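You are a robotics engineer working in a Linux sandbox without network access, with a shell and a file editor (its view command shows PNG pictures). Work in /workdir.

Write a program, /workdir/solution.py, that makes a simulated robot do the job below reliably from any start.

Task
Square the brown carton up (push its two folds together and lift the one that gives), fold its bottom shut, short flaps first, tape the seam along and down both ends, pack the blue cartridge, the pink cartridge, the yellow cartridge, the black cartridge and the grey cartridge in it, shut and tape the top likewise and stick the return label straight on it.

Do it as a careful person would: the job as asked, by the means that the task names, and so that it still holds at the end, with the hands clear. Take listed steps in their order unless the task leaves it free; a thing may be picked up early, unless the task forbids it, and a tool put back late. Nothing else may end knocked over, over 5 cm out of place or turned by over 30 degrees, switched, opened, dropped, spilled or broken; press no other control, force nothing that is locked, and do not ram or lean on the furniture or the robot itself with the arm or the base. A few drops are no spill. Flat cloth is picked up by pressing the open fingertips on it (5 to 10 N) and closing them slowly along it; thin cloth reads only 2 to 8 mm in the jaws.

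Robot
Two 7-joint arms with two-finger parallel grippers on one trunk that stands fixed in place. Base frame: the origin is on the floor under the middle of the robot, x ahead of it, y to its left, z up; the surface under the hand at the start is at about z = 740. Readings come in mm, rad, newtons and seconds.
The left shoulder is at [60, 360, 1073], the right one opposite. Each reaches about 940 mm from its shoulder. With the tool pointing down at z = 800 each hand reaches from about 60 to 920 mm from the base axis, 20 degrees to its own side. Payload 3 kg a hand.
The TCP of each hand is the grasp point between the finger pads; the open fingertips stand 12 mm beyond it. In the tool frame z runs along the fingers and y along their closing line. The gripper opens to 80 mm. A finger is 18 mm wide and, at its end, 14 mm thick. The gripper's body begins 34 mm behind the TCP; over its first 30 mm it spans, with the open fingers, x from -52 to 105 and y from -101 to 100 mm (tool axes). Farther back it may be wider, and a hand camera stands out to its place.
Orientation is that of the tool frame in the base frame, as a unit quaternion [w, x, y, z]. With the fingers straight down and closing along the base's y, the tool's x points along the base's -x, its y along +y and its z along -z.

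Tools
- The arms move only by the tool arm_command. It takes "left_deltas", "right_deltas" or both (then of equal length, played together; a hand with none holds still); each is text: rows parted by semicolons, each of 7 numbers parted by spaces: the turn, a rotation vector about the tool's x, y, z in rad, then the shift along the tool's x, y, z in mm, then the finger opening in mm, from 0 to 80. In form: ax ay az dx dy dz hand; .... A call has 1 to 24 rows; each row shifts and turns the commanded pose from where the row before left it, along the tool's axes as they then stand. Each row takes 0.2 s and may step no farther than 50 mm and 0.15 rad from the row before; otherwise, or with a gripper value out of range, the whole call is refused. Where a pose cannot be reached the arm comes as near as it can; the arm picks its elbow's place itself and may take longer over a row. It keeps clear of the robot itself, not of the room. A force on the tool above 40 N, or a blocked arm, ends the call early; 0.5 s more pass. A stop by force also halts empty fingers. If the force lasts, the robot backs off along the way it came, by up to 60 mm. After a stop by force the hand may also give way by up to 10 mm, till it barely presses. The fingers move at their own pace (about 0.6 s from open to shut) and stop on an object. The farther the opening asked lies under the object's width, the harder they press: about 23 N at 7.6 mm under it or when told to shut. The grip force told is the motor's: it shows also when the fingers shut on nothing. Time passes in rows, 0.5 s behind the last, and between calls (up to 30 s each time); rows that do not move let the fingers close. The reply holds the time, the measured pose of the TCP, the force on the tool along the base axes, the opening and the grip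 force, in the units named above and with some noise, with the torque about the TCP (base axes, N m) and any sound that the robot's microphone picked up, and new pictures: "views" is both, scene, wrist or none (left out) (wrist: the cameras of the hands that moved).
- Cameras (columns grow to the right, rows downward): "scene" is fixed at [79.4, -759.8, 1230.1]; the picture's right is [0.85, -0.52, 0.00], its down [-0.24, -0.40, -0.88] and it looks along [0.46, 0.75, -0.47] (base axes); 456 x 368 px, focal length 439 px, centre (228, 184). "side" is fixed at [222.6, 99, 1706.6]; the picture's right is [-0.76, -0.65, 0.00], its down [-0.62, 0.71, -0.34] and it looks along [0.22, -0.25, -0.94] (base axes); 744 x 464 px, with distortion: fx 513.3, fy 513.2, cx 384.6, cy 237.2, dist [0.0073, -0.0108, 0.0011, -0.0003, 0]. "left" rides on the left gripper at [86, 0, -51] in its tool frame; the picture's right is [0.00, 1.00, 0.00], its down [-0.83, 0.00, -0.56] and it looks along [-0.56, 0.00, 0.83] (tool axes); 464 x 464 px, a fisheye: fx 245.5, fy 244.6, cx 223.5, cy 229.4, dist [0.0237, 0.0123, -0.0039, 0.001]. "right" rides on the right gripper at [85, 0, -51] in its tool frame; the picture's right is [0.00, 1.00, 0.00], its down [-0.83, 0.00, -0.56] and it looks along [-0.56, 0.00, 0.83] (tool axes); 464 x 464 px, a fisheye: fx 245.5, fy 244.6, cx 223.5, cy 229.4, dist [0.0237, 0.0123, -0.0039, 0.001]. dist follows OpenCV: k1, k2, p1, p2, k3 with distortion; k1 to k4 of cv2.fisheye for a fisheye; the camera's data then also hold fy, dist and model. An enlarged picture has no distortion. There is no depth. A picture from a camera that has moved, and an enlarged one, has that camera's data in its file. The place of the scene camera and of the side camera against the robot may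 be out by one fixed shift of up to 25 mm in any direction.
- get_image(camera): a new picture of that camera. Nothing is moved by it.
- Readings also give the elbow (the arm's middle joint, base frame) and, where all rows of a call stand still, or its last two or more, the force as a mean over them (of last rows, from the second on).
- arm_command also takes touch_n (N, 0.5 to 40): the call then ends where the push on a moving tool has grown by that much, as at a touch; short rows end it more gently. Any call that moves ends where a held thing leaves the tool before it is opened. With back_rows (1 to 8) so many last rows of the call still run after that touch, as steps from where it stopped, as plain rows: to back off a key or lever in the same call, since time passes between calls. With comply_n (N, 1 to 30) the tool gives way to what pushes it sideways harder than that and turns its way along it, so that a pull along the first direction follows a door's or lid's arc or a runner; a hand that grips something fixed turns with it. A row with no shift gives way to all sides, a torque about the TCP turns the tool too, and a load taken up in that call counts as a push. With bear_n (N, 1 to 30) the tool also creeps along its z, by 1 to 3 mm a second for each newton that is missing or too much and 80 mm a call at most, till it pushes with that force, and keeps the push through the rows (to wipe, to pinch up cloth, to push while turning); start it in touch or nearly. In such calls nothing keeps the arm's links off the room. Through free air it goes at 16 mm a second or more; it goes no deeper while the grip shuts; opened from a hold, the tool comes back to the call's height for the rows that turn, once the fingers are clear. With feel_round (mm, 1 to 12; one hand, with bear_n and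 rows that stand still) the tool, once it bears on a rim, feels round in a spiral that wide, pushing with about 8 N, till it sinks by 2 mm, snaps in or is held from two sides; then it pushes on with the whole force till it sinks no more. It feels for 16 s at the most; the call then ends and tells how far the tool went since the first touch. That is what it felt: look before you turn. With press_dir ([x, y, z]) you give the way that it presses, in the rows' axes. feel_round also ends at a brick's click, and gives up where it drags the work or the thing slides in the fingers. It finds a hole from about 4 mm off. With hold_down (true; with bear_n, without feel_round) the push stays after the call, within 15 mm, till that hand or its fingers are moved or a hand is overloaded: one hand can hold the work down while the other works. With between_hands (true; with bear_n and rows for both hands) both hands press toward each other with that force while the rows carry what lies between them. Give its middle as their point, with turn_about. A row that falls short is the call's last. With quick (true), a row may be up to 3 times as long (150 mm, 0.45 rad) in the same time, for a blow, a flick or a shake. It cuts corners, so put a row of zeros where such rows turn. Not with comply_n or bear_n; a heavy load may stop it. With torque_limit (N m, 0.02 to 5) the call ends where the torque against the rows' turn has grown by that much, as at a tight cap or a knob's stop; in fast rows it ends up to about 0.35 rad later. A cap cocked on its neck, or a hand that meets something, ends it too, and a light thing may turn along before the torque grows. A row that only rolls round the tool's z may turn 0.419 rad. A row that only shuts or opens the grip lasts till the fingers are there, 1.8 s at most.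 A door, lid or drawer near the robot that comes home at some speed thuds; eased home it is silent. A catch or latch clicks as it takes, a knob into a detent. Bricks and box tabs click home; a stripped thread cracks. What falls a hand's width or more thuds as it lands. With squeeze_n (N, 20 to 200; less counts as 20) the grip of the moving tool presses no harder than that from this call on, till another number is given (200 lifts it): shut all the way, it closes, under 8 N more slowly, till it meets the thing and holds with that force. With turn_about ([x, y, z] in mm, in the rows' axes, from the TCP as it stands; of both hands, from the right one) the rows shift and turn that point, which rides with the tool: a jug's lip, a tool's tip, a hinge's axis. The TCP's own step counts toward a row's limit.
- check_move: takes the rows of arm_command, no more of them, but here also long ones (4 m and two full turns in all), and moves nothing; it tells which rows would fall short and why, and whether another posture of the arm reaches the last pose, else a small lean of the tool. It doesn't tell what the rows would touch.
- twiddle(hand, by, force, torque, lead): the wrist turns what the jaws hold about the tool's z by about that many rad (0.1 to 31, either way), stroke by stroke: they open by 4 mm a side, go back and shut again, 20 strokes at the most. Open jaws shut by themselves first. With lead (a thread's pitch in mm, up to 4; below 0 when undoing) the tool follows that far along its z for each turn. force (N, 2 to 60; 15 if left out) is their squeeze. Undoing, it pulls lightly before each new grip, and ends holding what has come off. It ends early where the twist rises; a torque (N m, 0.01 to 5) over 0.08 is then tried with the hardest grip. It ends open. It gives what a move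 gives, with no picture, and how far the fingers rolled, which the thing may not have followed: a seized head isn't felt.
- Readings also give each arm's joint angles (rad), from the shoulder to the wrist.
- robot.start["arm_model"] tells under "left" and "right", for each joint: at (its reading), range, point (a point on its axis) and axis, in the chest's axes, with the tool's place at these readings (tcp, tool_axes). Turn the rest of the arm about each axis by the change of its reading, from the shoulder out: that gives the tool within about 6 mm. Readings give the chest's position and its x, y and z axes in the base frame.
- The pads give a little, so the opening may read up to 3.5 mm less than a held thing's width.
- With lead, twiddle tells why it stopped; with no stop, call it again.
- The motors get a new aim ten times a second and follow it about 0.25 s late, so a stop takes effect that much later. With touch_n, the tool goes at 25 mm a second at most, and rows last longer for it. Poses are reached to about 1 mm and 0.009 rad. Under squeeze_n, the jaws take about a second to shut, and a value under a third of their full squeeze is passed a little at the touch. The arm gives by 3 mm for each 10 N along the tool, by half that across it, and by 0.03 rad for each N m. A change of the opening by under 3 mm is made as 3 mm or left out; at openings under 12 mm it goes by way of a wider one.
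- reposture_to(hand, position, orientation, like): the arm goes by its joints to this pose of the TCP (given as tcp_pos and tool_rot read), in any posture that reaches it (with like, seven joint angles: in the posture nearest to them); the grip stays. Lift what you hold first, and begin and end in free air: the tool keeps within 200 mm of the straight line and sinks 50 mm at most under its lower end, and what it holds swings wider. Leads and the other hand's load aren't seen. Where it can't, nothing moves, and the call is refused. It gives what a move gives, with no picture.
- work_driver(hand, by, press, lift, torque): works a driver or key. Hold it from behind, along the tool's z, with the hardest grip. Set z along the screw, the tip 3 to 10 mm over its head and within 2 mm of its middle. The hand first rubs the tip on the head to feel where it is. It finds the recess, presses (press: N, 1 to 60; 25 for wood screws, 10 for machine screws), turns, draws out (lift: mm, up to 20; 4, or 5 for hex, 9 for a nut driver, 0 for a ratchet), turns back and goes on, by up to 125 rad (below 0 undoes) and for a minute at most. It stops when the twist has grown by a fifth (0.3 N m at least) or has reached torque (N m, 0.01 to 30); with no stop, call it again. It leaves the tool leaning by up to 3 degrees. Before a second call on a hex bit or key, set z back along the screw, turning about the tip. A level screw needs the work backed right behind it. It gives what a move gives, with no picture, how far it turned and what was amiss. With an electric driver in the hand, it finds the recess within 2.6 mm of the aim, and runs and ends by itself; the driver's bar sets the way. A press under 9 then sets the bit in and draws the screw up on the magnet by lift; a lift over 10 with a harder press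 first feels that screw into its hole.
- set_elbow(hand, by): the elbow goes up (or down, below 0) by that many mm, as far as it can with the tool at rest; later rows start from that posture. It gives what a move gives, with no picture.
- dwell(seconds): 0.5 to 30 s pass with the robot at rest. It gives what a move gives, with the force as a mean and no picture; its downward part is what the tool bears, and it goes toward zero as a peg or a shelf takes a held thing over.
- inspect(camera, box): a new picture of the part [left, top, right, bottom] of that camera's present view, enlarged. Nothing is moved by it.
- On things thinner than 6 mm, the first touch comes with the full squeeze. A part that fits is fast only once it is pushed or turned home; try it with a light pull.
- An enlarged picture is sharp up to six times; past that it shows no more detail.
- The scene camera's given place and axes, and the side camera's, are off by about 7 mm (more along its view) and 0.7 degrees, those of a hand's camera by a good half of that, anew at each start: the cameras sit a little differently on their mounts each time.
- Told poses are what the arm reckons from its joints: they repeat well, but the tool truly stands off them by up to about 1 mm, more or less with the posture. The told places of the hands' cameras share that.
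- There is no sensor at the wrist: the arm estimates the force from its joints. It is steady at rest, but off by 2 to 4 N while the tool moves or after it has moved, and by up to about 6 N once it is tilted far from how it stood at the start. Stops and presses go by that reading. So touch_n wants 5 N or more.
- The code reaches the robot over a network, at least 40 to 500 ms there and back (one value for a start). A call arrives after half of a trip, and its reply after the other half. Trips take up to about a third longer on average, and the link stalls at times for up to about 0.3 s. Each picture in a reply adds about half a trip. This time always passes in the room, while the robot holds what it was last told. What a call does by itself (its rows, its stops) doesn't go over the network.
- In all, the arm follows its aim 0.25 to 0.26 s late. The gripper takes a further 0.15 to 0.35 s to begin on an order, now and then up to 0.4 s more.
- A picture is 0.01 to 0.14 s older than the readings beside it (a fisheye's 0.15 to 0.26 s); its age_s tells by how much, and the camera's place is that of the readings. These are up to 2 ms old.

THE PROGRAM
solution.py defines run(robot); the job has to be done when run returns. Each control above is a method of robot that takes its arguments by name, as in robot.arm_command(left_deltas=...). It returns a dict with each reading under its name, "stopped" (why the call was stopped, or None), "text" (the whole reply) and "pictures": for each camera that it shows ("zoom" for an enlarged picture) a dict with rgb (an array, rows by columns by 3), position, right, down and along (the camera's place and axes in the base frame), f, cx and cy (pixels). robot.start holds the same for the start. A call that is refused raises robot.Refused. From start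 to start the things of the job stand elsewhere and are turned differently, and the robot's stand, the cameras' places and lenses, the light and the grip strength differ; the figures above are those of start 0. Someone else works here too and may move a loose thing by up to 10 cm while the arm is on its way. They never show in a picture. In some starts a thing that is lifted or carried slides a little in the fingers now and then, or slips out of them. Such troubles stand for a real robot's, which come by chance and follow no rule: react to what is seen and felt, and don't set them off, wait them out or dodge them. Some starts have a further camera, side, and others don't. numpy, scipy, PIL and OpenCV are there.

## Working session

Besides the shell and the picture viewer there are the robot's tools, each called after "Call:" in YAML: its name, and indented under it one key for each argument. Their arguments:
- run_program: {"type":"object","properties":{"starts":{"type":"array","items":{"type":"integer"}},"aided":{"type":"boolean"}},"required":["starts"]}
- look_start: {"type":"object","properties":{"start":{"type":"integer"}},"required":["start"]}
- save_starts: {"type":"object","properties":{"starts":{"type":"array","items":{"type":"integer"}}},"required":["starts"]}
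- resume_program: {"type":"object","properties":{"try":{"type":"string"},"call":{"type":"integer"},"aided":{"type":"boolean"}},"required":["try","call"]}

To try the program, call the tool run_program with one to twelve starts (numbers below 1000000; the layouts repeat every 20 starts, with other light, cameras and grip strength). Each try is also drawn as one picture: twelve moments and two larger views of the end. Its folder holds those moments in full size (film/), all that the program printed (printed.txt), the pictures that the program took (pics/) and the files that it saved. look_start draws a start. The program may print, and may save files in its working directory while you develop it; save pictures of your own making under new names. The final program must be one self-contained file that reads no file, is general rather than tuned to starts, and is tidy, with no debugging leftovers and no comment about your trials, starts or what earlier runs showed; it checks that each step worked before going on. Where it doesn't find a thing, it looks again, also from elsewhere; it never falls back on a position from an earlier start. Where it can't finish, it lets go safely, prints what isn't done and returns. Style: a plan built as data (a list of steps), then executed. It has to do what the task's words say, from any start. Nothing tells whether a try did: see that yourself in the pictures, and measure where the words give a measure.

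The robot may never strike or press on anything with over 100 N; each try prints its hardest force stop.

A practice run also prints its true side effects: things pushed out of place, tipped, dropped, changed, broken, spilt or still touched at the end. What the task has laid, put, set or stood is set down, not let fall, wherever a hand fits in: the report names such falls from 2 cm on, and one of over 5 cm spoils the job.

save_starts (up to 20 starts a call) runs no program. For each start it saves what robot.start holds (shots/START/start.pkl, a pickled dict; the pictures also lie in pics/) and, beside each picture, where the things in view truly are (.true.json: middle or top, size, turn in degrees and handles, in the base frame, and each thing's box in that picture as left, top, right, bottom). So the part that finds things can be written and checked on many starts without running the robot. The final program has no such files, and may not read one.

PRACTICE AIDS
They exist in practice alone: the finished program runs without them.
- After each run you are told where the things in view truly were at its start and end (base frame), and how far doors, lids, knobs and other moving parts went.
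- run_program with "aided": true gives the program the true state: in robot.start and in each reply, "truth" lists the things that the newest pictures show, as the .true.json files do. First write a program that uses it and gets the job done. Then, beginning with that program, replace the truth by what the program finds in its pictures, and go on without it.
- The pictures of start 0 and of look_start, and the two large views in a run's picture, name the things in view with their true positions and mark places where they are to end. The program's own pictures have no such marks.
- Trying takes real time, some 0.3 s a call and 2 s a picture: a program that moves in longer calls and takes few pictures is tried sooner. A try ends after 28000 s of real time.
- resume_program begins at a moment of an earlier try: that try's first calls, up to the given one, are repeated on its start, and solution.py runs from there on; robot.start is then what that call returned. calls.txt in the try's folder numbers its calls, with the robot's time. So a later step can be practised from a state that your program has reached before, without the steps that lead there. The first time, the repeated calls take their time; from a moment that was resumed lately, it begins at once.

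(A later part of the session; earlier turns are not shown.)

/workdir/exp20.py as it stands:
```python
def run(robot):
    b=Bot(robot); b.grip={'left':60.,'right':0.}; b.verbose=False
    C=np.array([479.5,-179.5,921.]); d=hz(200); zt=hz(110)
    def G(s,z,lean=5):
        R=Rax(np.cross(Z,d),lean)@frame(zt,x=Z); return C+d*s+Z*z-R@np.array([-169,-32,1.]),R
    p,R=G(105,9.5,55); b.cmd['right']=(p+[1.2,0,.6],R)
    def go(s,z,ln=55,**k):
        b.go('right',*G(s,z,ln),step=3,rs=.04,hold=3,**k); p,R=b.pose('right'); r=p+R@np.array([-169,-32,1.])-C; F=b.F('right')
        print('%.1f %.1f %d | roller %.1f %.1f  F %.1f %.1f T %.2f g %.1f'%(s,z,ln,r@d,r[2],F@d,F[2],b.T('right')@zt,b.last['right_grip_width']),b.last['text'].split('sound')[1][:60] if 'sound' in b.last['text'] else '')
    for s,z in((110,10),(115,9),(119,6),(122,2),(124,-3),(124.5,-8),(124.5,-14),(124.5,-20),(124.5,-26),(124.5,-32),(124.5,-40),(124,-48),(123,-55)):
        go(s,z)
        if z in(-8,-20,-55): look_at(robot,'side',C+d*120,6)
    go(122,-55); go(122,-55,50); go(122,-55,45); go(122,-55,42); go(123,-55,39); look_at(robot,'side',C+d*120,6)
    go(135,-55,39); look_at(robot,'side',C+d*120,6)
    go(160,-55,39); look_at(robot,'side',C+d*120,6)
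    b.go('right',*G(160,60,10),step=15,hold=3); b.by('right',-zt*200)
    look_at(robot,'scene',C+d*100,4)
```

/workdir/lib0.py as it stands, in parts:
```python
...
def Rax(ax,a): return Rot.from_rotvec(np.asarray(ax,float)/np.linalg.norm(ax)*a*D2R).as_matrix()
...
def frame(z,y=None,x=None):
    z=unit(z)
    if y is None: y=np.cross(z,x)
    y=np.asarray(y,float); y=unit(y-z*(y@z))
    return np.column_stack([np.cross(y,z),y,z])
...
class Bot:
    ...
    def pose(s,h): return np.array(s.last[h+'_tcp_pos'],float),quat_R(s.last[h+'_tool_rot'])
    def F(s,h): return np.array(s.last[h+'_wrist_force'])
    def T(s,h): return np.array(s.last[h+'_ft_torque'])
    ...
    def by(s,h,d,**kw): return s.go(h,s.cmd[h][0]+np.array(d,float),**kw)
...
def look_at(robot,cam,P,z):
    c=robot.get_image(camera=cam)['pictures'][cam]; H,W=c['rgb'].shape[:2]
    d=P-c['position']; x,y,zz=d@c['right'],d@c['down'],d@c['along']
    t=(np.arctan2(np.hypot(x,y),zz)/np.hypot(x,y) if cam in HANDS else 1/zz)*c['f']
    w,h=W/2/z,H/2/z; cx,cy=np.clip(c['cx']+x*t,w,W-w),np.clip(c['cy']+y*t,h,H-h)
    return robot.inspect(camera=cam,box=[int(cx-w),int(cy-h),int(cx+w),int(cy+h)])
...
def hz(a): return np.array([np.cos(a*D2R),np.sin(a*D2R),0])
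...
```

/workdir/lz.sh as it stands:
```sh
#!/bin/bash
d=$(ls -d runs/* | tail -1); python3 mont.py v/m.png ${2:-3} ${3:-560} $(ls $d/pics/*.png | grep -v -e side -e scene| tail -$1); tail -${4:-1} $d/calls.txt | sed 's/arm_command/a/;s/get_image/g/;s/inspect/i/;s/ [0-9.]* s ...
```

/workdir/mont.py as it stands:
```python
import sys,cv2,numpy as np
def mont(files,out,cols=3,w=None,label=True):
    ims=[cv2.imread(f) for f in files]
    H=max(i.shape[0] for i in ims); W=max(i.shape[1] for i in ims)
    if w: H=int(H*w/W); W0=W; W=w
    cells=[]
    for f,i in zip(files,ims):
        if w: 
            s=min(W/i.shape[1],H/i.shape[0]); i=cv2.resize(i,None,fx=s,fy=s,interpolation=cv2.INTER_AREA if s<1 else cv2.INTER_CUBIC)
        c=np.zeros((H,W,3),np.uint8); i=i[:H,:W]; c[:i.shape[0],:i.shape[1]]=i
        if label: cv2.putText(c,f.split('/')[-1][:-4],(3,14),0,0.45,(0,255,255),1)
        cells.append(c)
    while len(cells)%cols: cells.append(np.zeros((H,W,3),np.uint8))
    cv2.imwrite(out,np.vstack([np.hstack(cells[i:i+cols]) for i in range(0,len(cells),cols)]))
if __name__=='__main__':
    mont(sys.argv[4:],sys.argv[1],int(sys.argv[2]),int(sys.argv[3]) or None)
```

View /workdir/v/m.png

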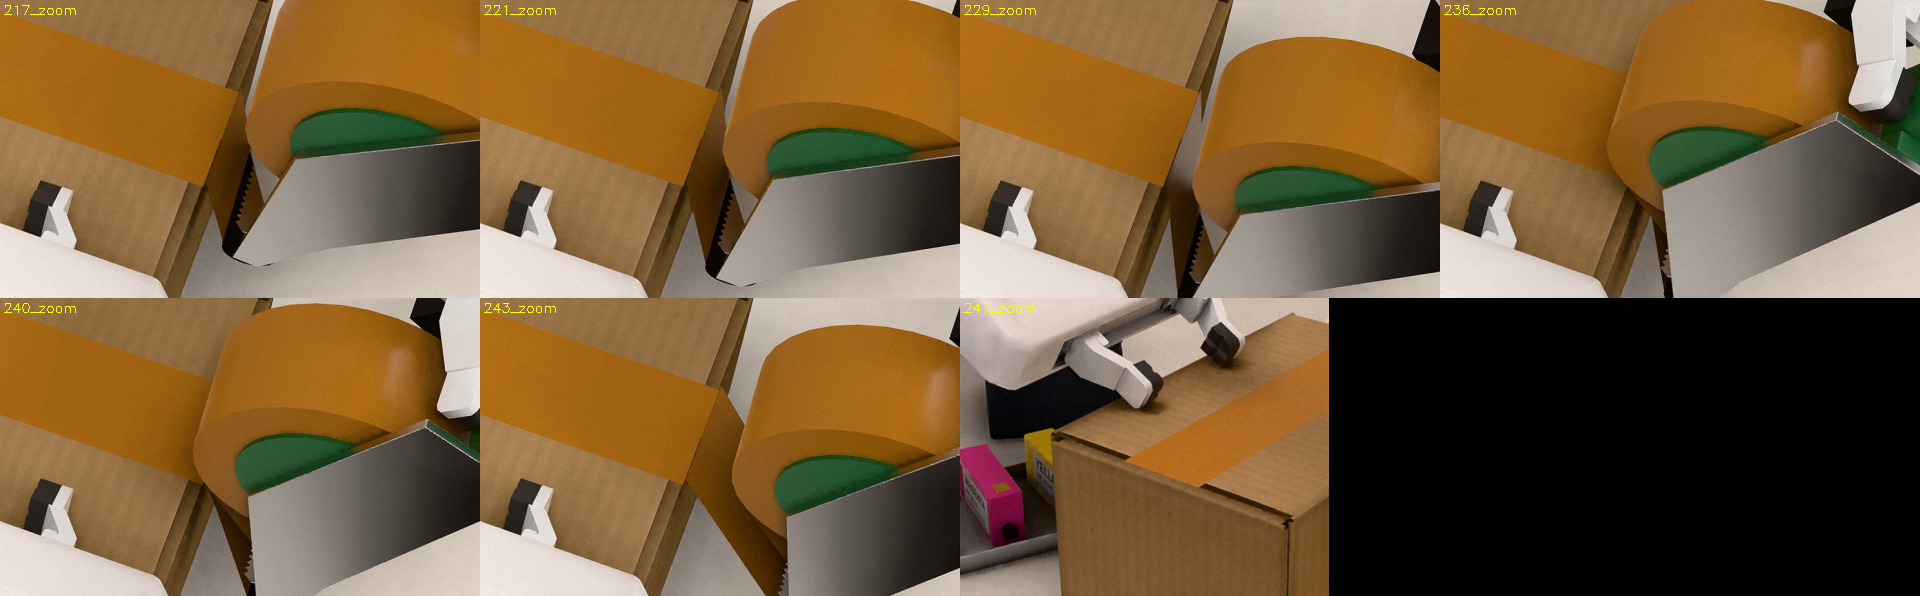

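```bash
cd /workdir
python3 - <<'E'
s=open('/workdir/exp20.py').read()
s=s.replace("def go(s,z,ln=55,**k)","def go(s,z,ln=48,**k)")
s=s.replace("for s,z in((110,10),(115,9),(119,6),(122,2),(124,-3),(124.5,-8),(124.5,-14),(124.5,-20),(124.5,-26),(124.5,-32),(124.5,-40),(124,-48),(123,-55)):","for s,z in((105,9.5),(110,10),(115,9),(119,6),(122,2),(123.5,-3),(123.5,-8),(123.5,-20),(123.5,-32),(123.5,-45),(123.5,-60)):")
s=s.replace("if z in(-8,-20,-55)","if z in(-20,-60)")
s=s.replace("go(122,-55); go(122,-55,50); go(122,-55,45); go(122,-55,42); go(123,-55,39);","go(123.5,-60,44); go(124.5,-60,40); go(126,-60,36);")
s=s.replace("go(135,-55,39)","go(135,-60,36)").replace("go(160,-55,39)","go(155,-60,36)").replace("b.go('right',*G(160,60,10),step=15,hold=3)","go(155,-60,20); look_at(robot,'side',C+d*120,6); b.go('right',*G(160,60,10),step=15,hold=3)")
open('/workdir/exp20.py','w').write(s)
E
cat lib0.py exp20.py > solution.py
```

```text
(no output)
```

Call:
resume_program:
  try: "036_start0"
  call: 159

```text
start 0: the program ran to its end; ended at 393 s after 33 calls; force stops 0; side effects: return carton front bottom is still touched; return gun is still touched; picture: runs/038_start0/film.png
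truly, at the start (base frame, mm): brown carton middle [444.0, -182.0, 742.0], turned -102.0 degrees; blue cartridge middle [345.0, 84.0, 764.0], turned -92.0 degrees; brown carton inside top [400.0, -173.0, 818.0], turned -102.0 degrees; pink cartridge middle [400.0, 80.0, 764.0], turned -97.0 degrees; yellow cartridge middle [456.0, 77.0, 764.0], turned -93.0 degrees; black cartridge middle [512.0, 73.0, 764.0], turned -91.0 degrees; grey cartridge middle [568.0, 69.0, 764.0], turned -96.0 degrees; return label middle [496.0, 255.0, 815.0], turned -115.0 degrees; label feeder middle [526.0, 241.0, 777.0], turned -115.0 degrees; brown carton left top flap middle [534.0, -165.0, 748.0], turned to 0.0 degrees (shut 90.0, open 0.0); brown carton front top flap middle [531.0, -200.0, 742.0], turned to 0.0 degrees (shut 90.0, open 0.0); brown carton left wall middle [451.0, -148.0, 748.0], turned to 2.0 degrees (shut 90.0, open 0.0); brown carton back top flap middle [501.0, -347.0, 751.0], turned to 0.0 degrees (shut 90.0, open 0.0); brown carton back wall middle [414.0, -329.0, 751.0], turned to 178.0 degrees (shut 90.0, open 0.0); brown carton right top flap middle [490.0, -381.0, 744.0], turned to -0.0 degrees (shut 90.0, open 0.0); brown carton left bottom flap middle [368.0, -131.0, 748.0], turned to 0.0 degrees (shut 90.0, open 0.0)
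truly, at the end (base frame, mm): brown carton middle [453.0, -106.0, 866.0], turned -159.0 degrees; blue cartridge middle [345.0, 84.0, 764.0], turned -92.0 degrees; brown carton inside top [481.0, -178.0, 911.0], turned -159.0 degrees; pink cartridge middle [400.0, 80.0, 764.0], turned -97.0 degrees; yellow cartridge middle [456.0, 77.0, 764.0], turned -93.0 degrees; grey cartridge middle [568.0, 69.0, 764.0], turned -96.0 degrees; return label middle [496.0, 255.0, 815.0], turned -115.0 degrees; brown carton front bottom flap middle [467.0, -142.0, 917.0], turned to 90.1 degrees (shut 90.0, open 0.0); green tape gun middle [420.0, -411.0, 1128.0], turned 40.0 degrees; brown carton right bottom flap middle [412.0, -204.0, 913.0], turned to 89.8 degrees (shut 90.0, open 0.0); brown carton back bottom flap middle [494.0, -214.0, 917.0], turned to 90.0 degrees (shut 90.0, open 0.0); brown carton left bottom flap middle [549.0, -151.0, 913.0], turned to 89.8 degrees (shut 90.0, open 0.0); brown carton right wall middle [376.0, -218.0, 866.0], turned to 89.8 degrees (shut 90.0, open 0.0); brown carton back wall middle [508.0, -250.0, 866.0], turned to 90.2 degrees (shut 90.0, open 0.0); brown carton left wall middle [585.0, -138.0, 866.0], turned to 89.8 degrees (shut 90.0, open 0.0); brown carton right top flap middle [376.0, -218.0, 782.0], turned to 0.0 degrees (shut 90.0, open 0.0)
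truly, parts that move: brown carton left top flap turns from 90 (shut) to 0 (open) degrees: 0 at the start, 0 to 0 on the way, 0 at the end; brown carton front top flap turns from 90 (shut) to 0 (open) degrees: 0 at the start, 0 to 0 on the way, 0 at the end; brown carton left wall turns from 90 (shut) to 0 (open) degrees: 2 at the start, 2 to 89.8 on the way, 89.8 at the end; brown carton back top flap turns from 90 (shut) to 0 (open) degrees: 0 at the start, 0 to 1.3 on the way, 1.3 at the end; brown carton back wall turns from 90 (shut) to 0 (open) degrees: 178 at the start, 90.2 to 178 on the way, 90.2 at the end; brown carton right top flap turns from 90 (shut) to 0 (open) degrees: -0 at the start, -0 to -0 on the way, 0 at the end; brown carton left bottom flap turns from 90 (shut) to 0 (open) degrees: 0 at the start, 0 to 91.5 on the way, 89.8 at the end; brown carton front bottom flap turns from 90 (shut) to 0 (open) degrees: 90.3 at the start, 90.1 to 90.3 on the way, 90.1 at the end
105.0 9.5 48 | roller 104.7 10.8  F -1.2 -1.2 T -0.16 g 22.1 
110.0 10.0 48 | roller 109.0 11.0  F -1.6 -2.0 T -0.26 g 22.1 
115.0 9.0 48 | roller 118.0 7.2  F -0.6 -5.6 T 0.38 g 22.1 
119.0 6.0 48 | roller 121.1 5.0  F -1.0 -5.4 T 0.18 g 22.1 
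122.0 2.0 48 | roller 125.5 0.1  F 1.3 -2.7 T 0.50 g 22.1 
123.5 -3.0 48 | roller 126.6 -5.5  F 0.3 -6.9 T 0.59 g 22.1 
123.5 -8.0 48 | roller 126.5 -10.0  F 0.5 -5.9 T 0.60 g 22.1 
123.5 -20.0 48 | roller 126.6 -21.8  F -0.7 -6.5 T 0.59 g 22.1 
123.5 -32.0 48 | roller 126.5 -33.5  F 0.5 -7.9 T 0.46 g 22.1 
123.5 -45.0 48 | roller 126.4 -46.3  F 0.4 -6.3 T 0.50 g 22.1 
123.5 -60.0 48 | roller 126.4 -61.0  F -0.3 -5.4 T 0.52 g 22.1 
123.5 -60.0 44 | roller 126.1 -60.5  F 0.9 -6.9 T 0.57 g 22.1 
124.5 -60.0 40 | roller 126.9 -60.7  F 1.2 -5.3 T 0.55 g 22.1 
126.0 -60.0 36 | roller 128.2 -59.5  F 2.3 -5.0 T 0.41 g 22.1 
135.0 -60.0 36 | roller 135.7 -59.5  F -1.5 -6.2 T 0.23 g 22.1 
155.0 -60.0 36 | roller 155.2 -59.2  F -1.6 -7.4 T 0.27 g 22.1 
155.0 -60.0 20 | roller 155.4 -59.2  F -0.6 -7.1 T 0.22 g 22.1
```

```bash
cd /workdir; ./lz.sh 7 4 480 1
```

```text
192 i;
```

View /workdir/v/m.png

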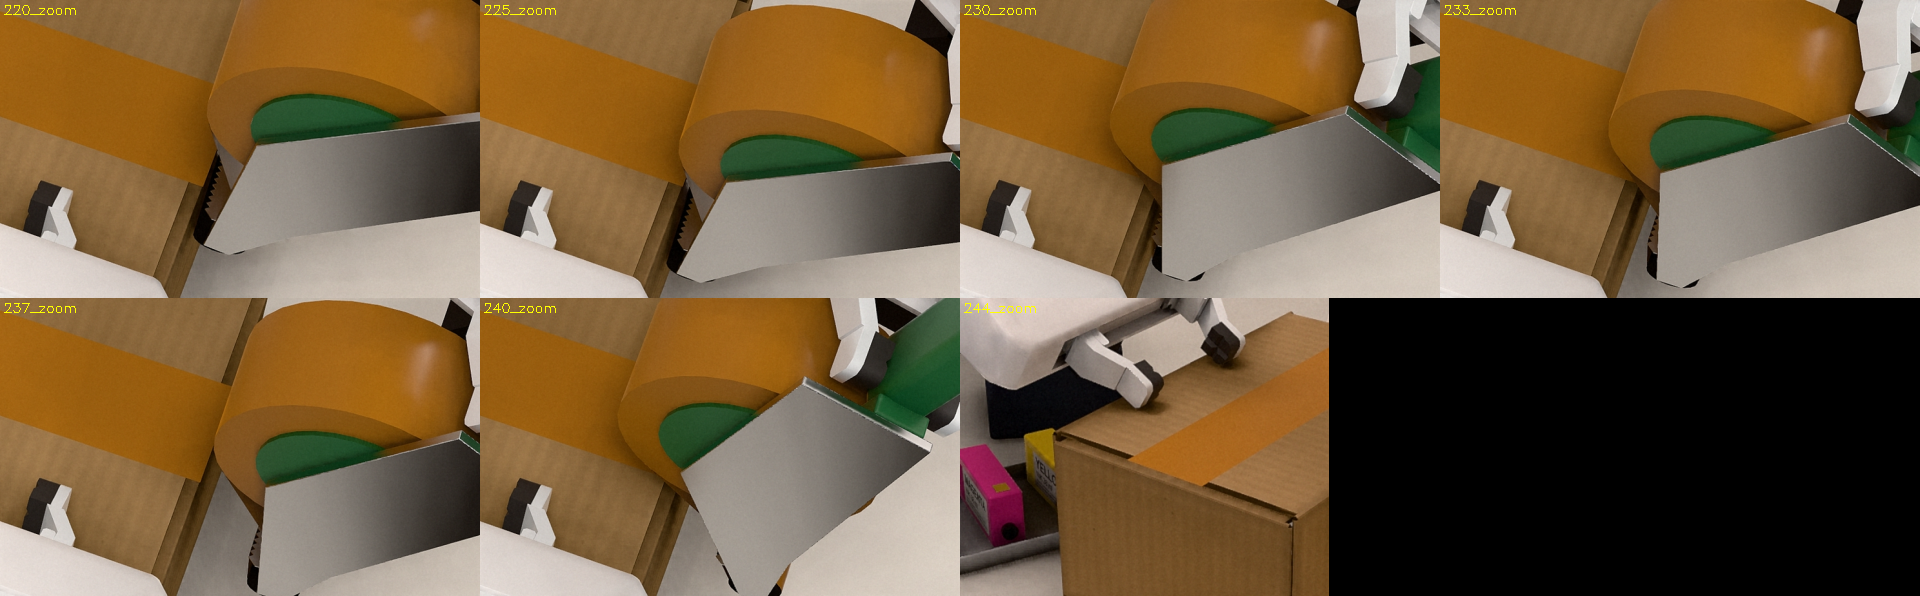

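```bash
cd /workdir; cat > exp20.py <<'E'
def run(robot):
    b=Bot(robot); b.grip={'left':60.,'right':0.}; b.verbose=False
    C=np.array([479.5,-179.5,921.]); d=hz(200); zt=hz(110)
    def G(s,z,lean=5):
        R=Rax(np.cross(Z,d),lean)@frame(zt,x=Z); return C+d*s+Z*z-R@np.array([-169,-32,1.]),R
    p,R=G(105,9.5,55); b.cmd['right']=(p+[1.2,0,.6],R)
    def go(s,z,ln=51,**k):
        b.go('right',*G(s,z,ln),step=3,rs=.04,hold=3,**k); p,R=b.pose('right'); r=p+R@np.array([-169,-32,1.])-C; F=b.F('right')
        print('%.1f %.1f %d | roller %.1f %.1f  F %.1f %.1f T %.2f g %.1f'%(s,z,ln,r@d,r[2],F@d,F[2],b.T('right')@zt,b.last['right_grip_width']),b.last['text'].split('sound')[1][:60] if 'sound' in b.last['text'] else '')
    b.by('left',-Z*3)
    for s,z in((110,9),(115,8),(119,4),(121,-3),(121.5,-15),(121,-25),(120,-35),(118,-45),(116,-55)):
        go(s,z)
    look_at(robot,'side',C+d*120,6)
    go(155,-55); look_at(robot,'side',C+d*120,6)
    go(155,-60,20); b.go('right',*G(160,60,10),step=15,hold=3); b.by('right',-zt*200)
    look_at(robot,'scene',C+d*100,4)
    b.by('left',Z*30); b.by('left',-d*230); b.by('left',-Z*30); robot.get_image(camera='left')
E
cat lib0.py exp20.py > solution.py
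```

```text
(no output)
```

Call:
resume_program:
  try: "036_start0"
  call: 159

```text
start 0: the program ran to its end; ended at 388 s after 25 calls; force stops 1, the hardest at 45 N; side effects: return gun is still touched; picture: runs/039_start0/film.png
truly, at the start (base frame, mm): brown carton middle [444.0, -182.0, 742.0], turned -102.0 degrees; blue cartridge middle [345.0, 84.0, 764.0], turned -92.0 degrees; brown carton inside top [400.0, -173.0, 818.0], turned -102.0 degrees; pink cartridge middle [400.0, 80.0, 764.0], turned -97.0 degrees; yellow cartridge middle [456.0, 77.0, 764.0], turned -93.0 degrees; black cartridge middle [512.0, 73.0, 764.0], turned -91.0 degrees; grey cartridge middle [568.0, 69.0, 764.0], turned -96.0 degrees; return label middle [496.0, 255.0, 815.0], turned -115.0 degrees; label feeder middle [526.0, 241.0, 777.0], turned -115.0 degrees; brown carton left top flap middle [534.0, -165.0, 748.0], turned to 0.0 degrees (shut 90.0, open 0.0); brown carton front top flap middle [531.0, -200.0, 742.0], turned to 0.0 degrees (shut 90.0, open 0.0); brown carton left wall middle [451.0, -148.0, 748.0], turned to 2.0 degrees (shut 90.0, open 0.0); brown carton back top flap middle [501.0, -347.0, 751.0], turned to 0.0 degrees (shut 90.0, open 0.0); brown carton back wall middle [414.0, -329.0, 751.0], turned to 178.0 degrees (shut 90.0, open 0.0); brown carton right top flap middle [490.0, -381.0, 744.0], turned to -0.0 degrees (shut 90.0, open 0.0); brown carton left bottom flap middle [368.0, -131.0, 748.0], turned to 0.0 degrees (shut 90.0, open 0.0)
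truly, at the end (base frame, mm): brown carton middle [456.0, -102.0, 866.0], turned -157.0 degrees; blue cartridge middle [345.0, 84.0, 764.0], turned -92.0 degrees; brown carton inside top [486.0, -173.0, 911.0], turned -157.0 degrees; pink cartridge middle [400.0, 80.0, 764.0], turned -97.0 degrees; yellow cartridge middle [456.0, 77.0, 764.0], turned -93.0 degrees; return label middle [496.0, 255.0, 815.0], turned -115.0 degrees; green tape gun middle [419.0, -413.0, 1126.0], turned 45.0 degrees; brown carton left wall middle [589.0, -129.0, 866.0], turned to 89.8 degrees (shut 90.0, open 0.0); brown carton left bottom flap middle [554.0, -144.0, 913.0], turned to 89.8 degrees (shut 90.0, open 0.0); brown carton left top flap middle [589.0, -129.0, 782.0], turned to 0.0 degrees (shut 90.0, open 0.0); carton leaflet middle [828.0, -72.0, 873.0], turned -74.0 degrees; brown carton front bottom flap middle [471.0, -137.0, 917.0], turned to 90.1 degrees (shut 90.0, open 0.0); brown carton back bottom flap middle [501.0, -209.0, 917.0], turned to 90.1 degrees (shut 90.0, open 0.0); brown carton back wall middle [516.0, -244.0, 866.0], turned to 90.2 degrees (shut 90.0, open 0.0); brown carton right bottom flap middle [418.0, -202.0, 913.0], turned to 89.8 degrees (shut 90.0, open 0.0); brown carton back top flap middle [516.0, -243.0, 778.0], turned to 1.3 degrees (shut 90.0, open 0.0)
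truly, parts that move: brown carton left top flap turns from 90 (shut) to 0 (open) degrees: 0 at the start, 0 to 0 on the way, 0 at the end; brown carton front top flap turns from 90 (shut) to 0 (open) degrees: 0 at the start, 0 to 0 on the way, 0 at the end; brown carton left wall turns from 90 (shut) to 0 (open) degrees: 2 at the start, 2 to 89.8 on the way, 89.8 at the end; brown carton back top flap turns from 90 (shut) to 0 (open) degrees: 0 at the start, 0 to 1.3 on the way, 1.3 at the end; brown carton back wall turns from 90 (shut) to 0 (open) degrees: 178 at the start, 90.2 to 178 on the way, 90.2 at the end; brown carton right top flap turns from 90 (shut) to 0 (open) degrees: -0 at the start, -0 to -0 on the way, 0 at the end; brown carton left bottom flap turns from 90 (shut) to 0 (open) degrees: 0 at the start, 0 to 91.5 on the way, 89.8 at the end; brown carton front bottom flap turns from 90 (shut) to 0 (open) degrees: 90.3 at the start, 90.1 to 90.4 on the way, 90.1 at the end
110.0 9.0 51 | roller 108.6 10.6  F -1.9 -2.5 T -0.32 g 22.1 
115.0 8.0 51 | roller 116.3 8.6  F 2.6 -1.0 T 0.07 g 22.1 
119.0 4.0 51 | roller 119.5 5.6  F 1.3 2.2 T -0.09 g 22.1 
121.0 -3.0 51 | roller 121.9 2.7  F 9.7 12.3 T -0.48 g 22.2 
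r [ 258.5 -261.9 1046.5] e [-2.7 -1.9  9.3] F [ 0.5  2.8 -6.8] g 22.1 stopped in row 6 (right hand): the force on the tool passed its limit at 45 N (the readings are from after the stop); the commanded pose is now the measured one
121.5 -15.0 51 | roller 123.0 -4.2  F -1.4 -6.8 T 0.33 g 22.1 
121.0 -25.0 51 | roller 121.5 -23.8  F -0.9 -6.6 T 0.40 g 22.1 
120.0 -35.0 51 | roller 120.4 -34.4  F 0.4 -6.5 T 0.52 g 22.1 
118.0 -45.0 51 | roller 118.0 -44.6  F -1.1 -5.1 T 0.47 g 22.1 
116.0 -55.0 51 | roller 116.3 -54.6  F -0.1 -5.3 T 0.60 g 22.1 
155.0 -55.0 51 | roller 153.4 -55.7  F -14.0 -11.4 T 0.79 g 27.1 
155.0 -60.0 20 | roller 152.3 -58.0  F -1.6 -6.5 T 0.08 g 25.3
```

```bash
cd /workdir; ./lz.sh 4 4 480 1
```

```text
184 g;
```

View /workdir/v/m.png

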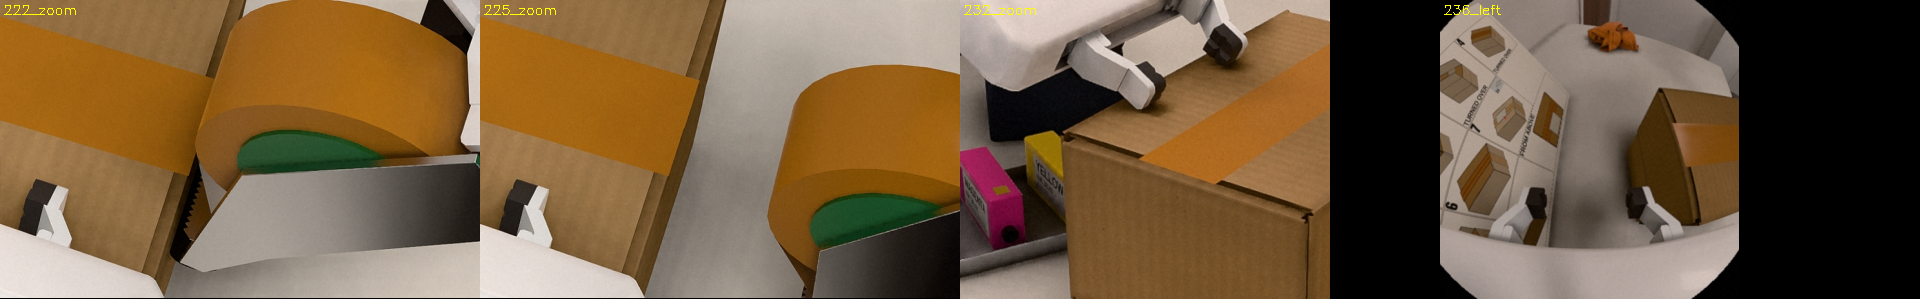

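```bash
cd /workdir
cat > exp21.py <<'E'
def run(robot):
    b=Bot(robot); b.grip={'left':38.,'right':0.}; b.verbose=False
    C=np.array([479.5,-179.5,921.]); d=hz(200); zt=hz(110)
    def G(s,z,lean=5):
        R=Rax(np.cross(Z,d),lean)@frame(zt,x=Z); return C+d*s+Z*z-R@np.array([-169,-32,1.]),R
    def go(s,z,ln=0,**k):
        b.go('right',*G(s,z,ln),step=4,hold=4,**k); p,R=b.pose('right'); r=p+R@np.array([-169,-32,1.])-C; F=b.F('right')
        print('%.1f %.1f %d | roller %.1f %.1f  F %.1f %.1f T %.2f g %.1f'%(s,z,ln,r@d,r[2],F@d,F[2],b.T('right')@zt,b.last['right_grip_width']),b.F('left'))
    b.go('right',*G(-90,30,0))
    go(-90,15)
    for s,z in((-90,12.5),(-70,12.5),(-70,12),(-50,12),(-50,11.5),(-30,11.5),(-30,11),(-10,11),(-10,10),(10,10)): go(s,z)
    look_at(robot,'side',C-d*50,5)
    go(10,30); look_at(robot,'side',C-d*50,5)
    go(10,80); look_at(robot,'side',C-d*50,5);look_at(robot,'scene',C-d*50,4)
E
cat lib0.py exp21.py > solution.py; python3 - <<'E'
import cv2
im=cv2.imread('/workdir/runs/039_start0/pics/236_left.png'); cv2.imwrite('/workdir/v/a.png',cv2.resize(im[100:380,260:464],None,fx=3,fy=3,interpolation=cv2.INTER_CUBIC))
E
```

```text
(no output)
```

Call:
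resume_program:
  try: "033_start0"
  call: 146

```text
start 0: the program ran to its end; ended at 345 s after 22 calls; force stops 0; side effects: return carton back bottom is still touched; return carton front bottom is still touched; return gun is still touched; picture: runs/040_start0/film.png
truly, at the start (base frame, mm): brown carton middle [444.0, -182.0, 742.0], turned -102.0 degrees; blue cartridge middle [345.0, 84.0, 764.0], turned -92.0 degrees; brown carton inside top [400.0, -173.0, 818.0], turned -102.0 degrees; pink cartridge middle [400.0, 80.0, 764.0], turned -97.0 degrees; yellow cartridge middle [456.0, 77.0, 764.0], turned -93.0 degrees; black cartridge middle [512.0, 73.0, 764.0], turned -91.0 degrees; grey cartridge middle [568.0, 69.0, 764.0], turned -96.0 degrees; return label middle [496.0, 255.0, 815.0], turned -115.0 degrees; label feeder middle [526.0, 241.0, 777.0], turned -115.0 degrees; brown carton left top flap middle [534.0, -165.0, 748.0], turned to 0.0 degrees (shut 90.0, open 0.0); brown carton front top flap middle [531.0, -200.0, 742.0], turned to 0.0 degrees (shut 90.0, open 0.0); brown carton left wall middle [451.0, -148.0, 748.0], turned to 2.0 degrees (shut 90.0, open 0.0); brown carton back top flap middle [501.0, -347.0, 751.0], turned to 0.0 degrees (shut 90.0, open 0.0); brown carton back wall middle [414.0, -329.0, 751.0], turned to 178.0 degrees (shut 90.0, open 0.0); brown carton right top flap middle [490.0, -381.0, 744.0], turned to -0.0 degrees (shut 90.0, open 0.0); brown carton left bottom flap middle [368.0, -131.0, 748.0], turned to 0.0 degrees (shut 90.0, open 0.0)
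truly, at the end (base frame, mm): brown carton middle [452.0, -107.0, 866.0], turned -160.0 degrees; blue cartridge middle [345.0, 84.0, 764.0], turned -92.0 degrees; brown carton inside top [479.0, -179.0, 911.0], turned -160.0 degrees; pink cartridge middle [400.0, 80.0, 764.0], turned -97.0 degrees; yellow cartridge middle [456.0, 77.0, 764.0], turned -93.0 degrees; black cartridge middle [512.0, 73.0, 764.0], turned -91.0 degrees; grey cartridge middle [568.0, 69.0, 764.0], turned -96.0 degrees; return label middle [496.0, 255.0, 815.0], turned -115.0 degrees; brown carton right bottom flap middle [410.0, -204.0, 913.0], turned to 90.0 degrees (shut 90.0, open 0.0); green tape gun middle [517.0, -166.0, 1138.0], turned 97.0 degrees; brown carton right wall middle [374.0, -218.0, 866.0], turned to 89.8 degrees (shut 90.0, open 0.0); brown carton back bottom flap middle [492.0, -215.0, 917.0], turned to 90.3 degrees (shut 90.0, open 0.0); brown carton front bottom flap middle [466.0, -143.0, 917.0], turned to 90.3 degrees (shut 90.0, open 0.0); brown carton back wall middle [505.0, -251.0, 866.0], turned to 90.2 degrees (shut 90.0, open 0.0); brown carton right top flap middle [374.0, -217.0, 781.0], turned to 0.0 degrees (shut 90.0, open 0.0); brown carton left bottom flap middle [548.0, -154.0, 913.0], turned to 90.0 degrees (shut 90.0, open 0.0)
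truly, parts that move: brown carton left top flap turns from 90 (shut) to 0 (open) degrees: 0 at the start, 0 to 0 on the way, 0 at the end; brown carton front top flap turns from 90 (shut) to 0 (open) degrees: 0 at the start, 0 to 0 on the way, 0 at the end; brown carton left wall turns from 90 (shut) to 0 (open) degrees: 2 at the start, 2 to 89.6 on the way, 89.6 at the end; brown carton back top flap turns from 90 (shut) to 0 (open) degrees: 0 at the start, 0 to 0 on the way, 0 at the end; brown carton back wall turns from 90 (shut) to 0 (open) degrees: 178 at the start, 90.1 to 178 on the way, 90.2 at the end; brown carton right top flap turns from 90 (shut) to 0 (open) degrees: -0 at the start, -0 to -0 on the way, 0 at the end; brown carton left bottom flap turns from 90 (shut) to 0 (open) degrees: 0 at the start, 0 to 90 on the way, 90 at the end; brown carton back bottom flap turns from 90 (shut) to 0 (open) degrees: 40.4 at the start, 40.4 to 90.3 on the way, 90.3 at the end
-90.0 15.0 0 | roller -90.8 14.8  F -0.6 -6.7 T 0.10 g 22.1 [-0.3  1.6  8.5]
-90.0 12.5 0 | roller -90.3 12.5  F -1.8 -3.3 T 0.17 g 22.1 [-0.5  1.3  8.3]
-70.0 12.5 0 | roller -71.0 12.7  F -2.7 -2.1 T 0.33 g 22.1 [-0.6  1.3  8.4]
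-70.0 12.0 0 | roller -70.0 12.7  F -3.1 0.5 T 0.36 g 22.1 [-0.4  1.1  8.2]
-50.0 12.0 0 | roller -50.9 12.4  F -3.3 0.2 T 0.27 g 22.1 [-0.5  1.   8.3]
-50.0 11.5 0 | roller -50.6 12.4  F -3.2 0.1 T 0.26 g 22.1 [-0.5  1.1  8.2]
-30.0 11.5 0 | roller -31.0 12.5  F -3.6 0.9 T 0.25 g 22.1 [-0.5  1.2  8.2]
-30.0 11.0 0 | roller -30.7 12.5  F -3.2 3.4 T 0.39 g 22.1 [-0.4  1.1  8.3]
-10.0 11.0 0 | roller -10.9 12.7  F -3.2 5.5 T 0.30 g 22.1 [-0.4  1.1  8.3]
-10.0 10.0 0 | roller -11.0 12.6  F -3.7 8.3 T 0.32 g 22.1 [-0.4  1.1  8.2]
10.0 10.0 0 | roller 8.9 12.4  F -3.2 7.8 T 0.36 g 21.9 [-0.4  1.1  8.2]
10.0 30.0 0 | roller 9.3 29.8  F -1.4 -6.1 T 0.23 g 21.9 [-0.7  1.6  8.6]
10.0 80.0 0 | roller 8.8 78.8  F -2.0 -6.7 T 0.16 g 21.9 [-0.8  1.4  8.5]
```

```bash
cd /workdir; d=$(ls -d runs/* | tail -1); python3 mont.py v/m.png 3 620 $(ls $d/pics/*zoom.png| tail -4) v/a.png
```

```text
(no output)
```

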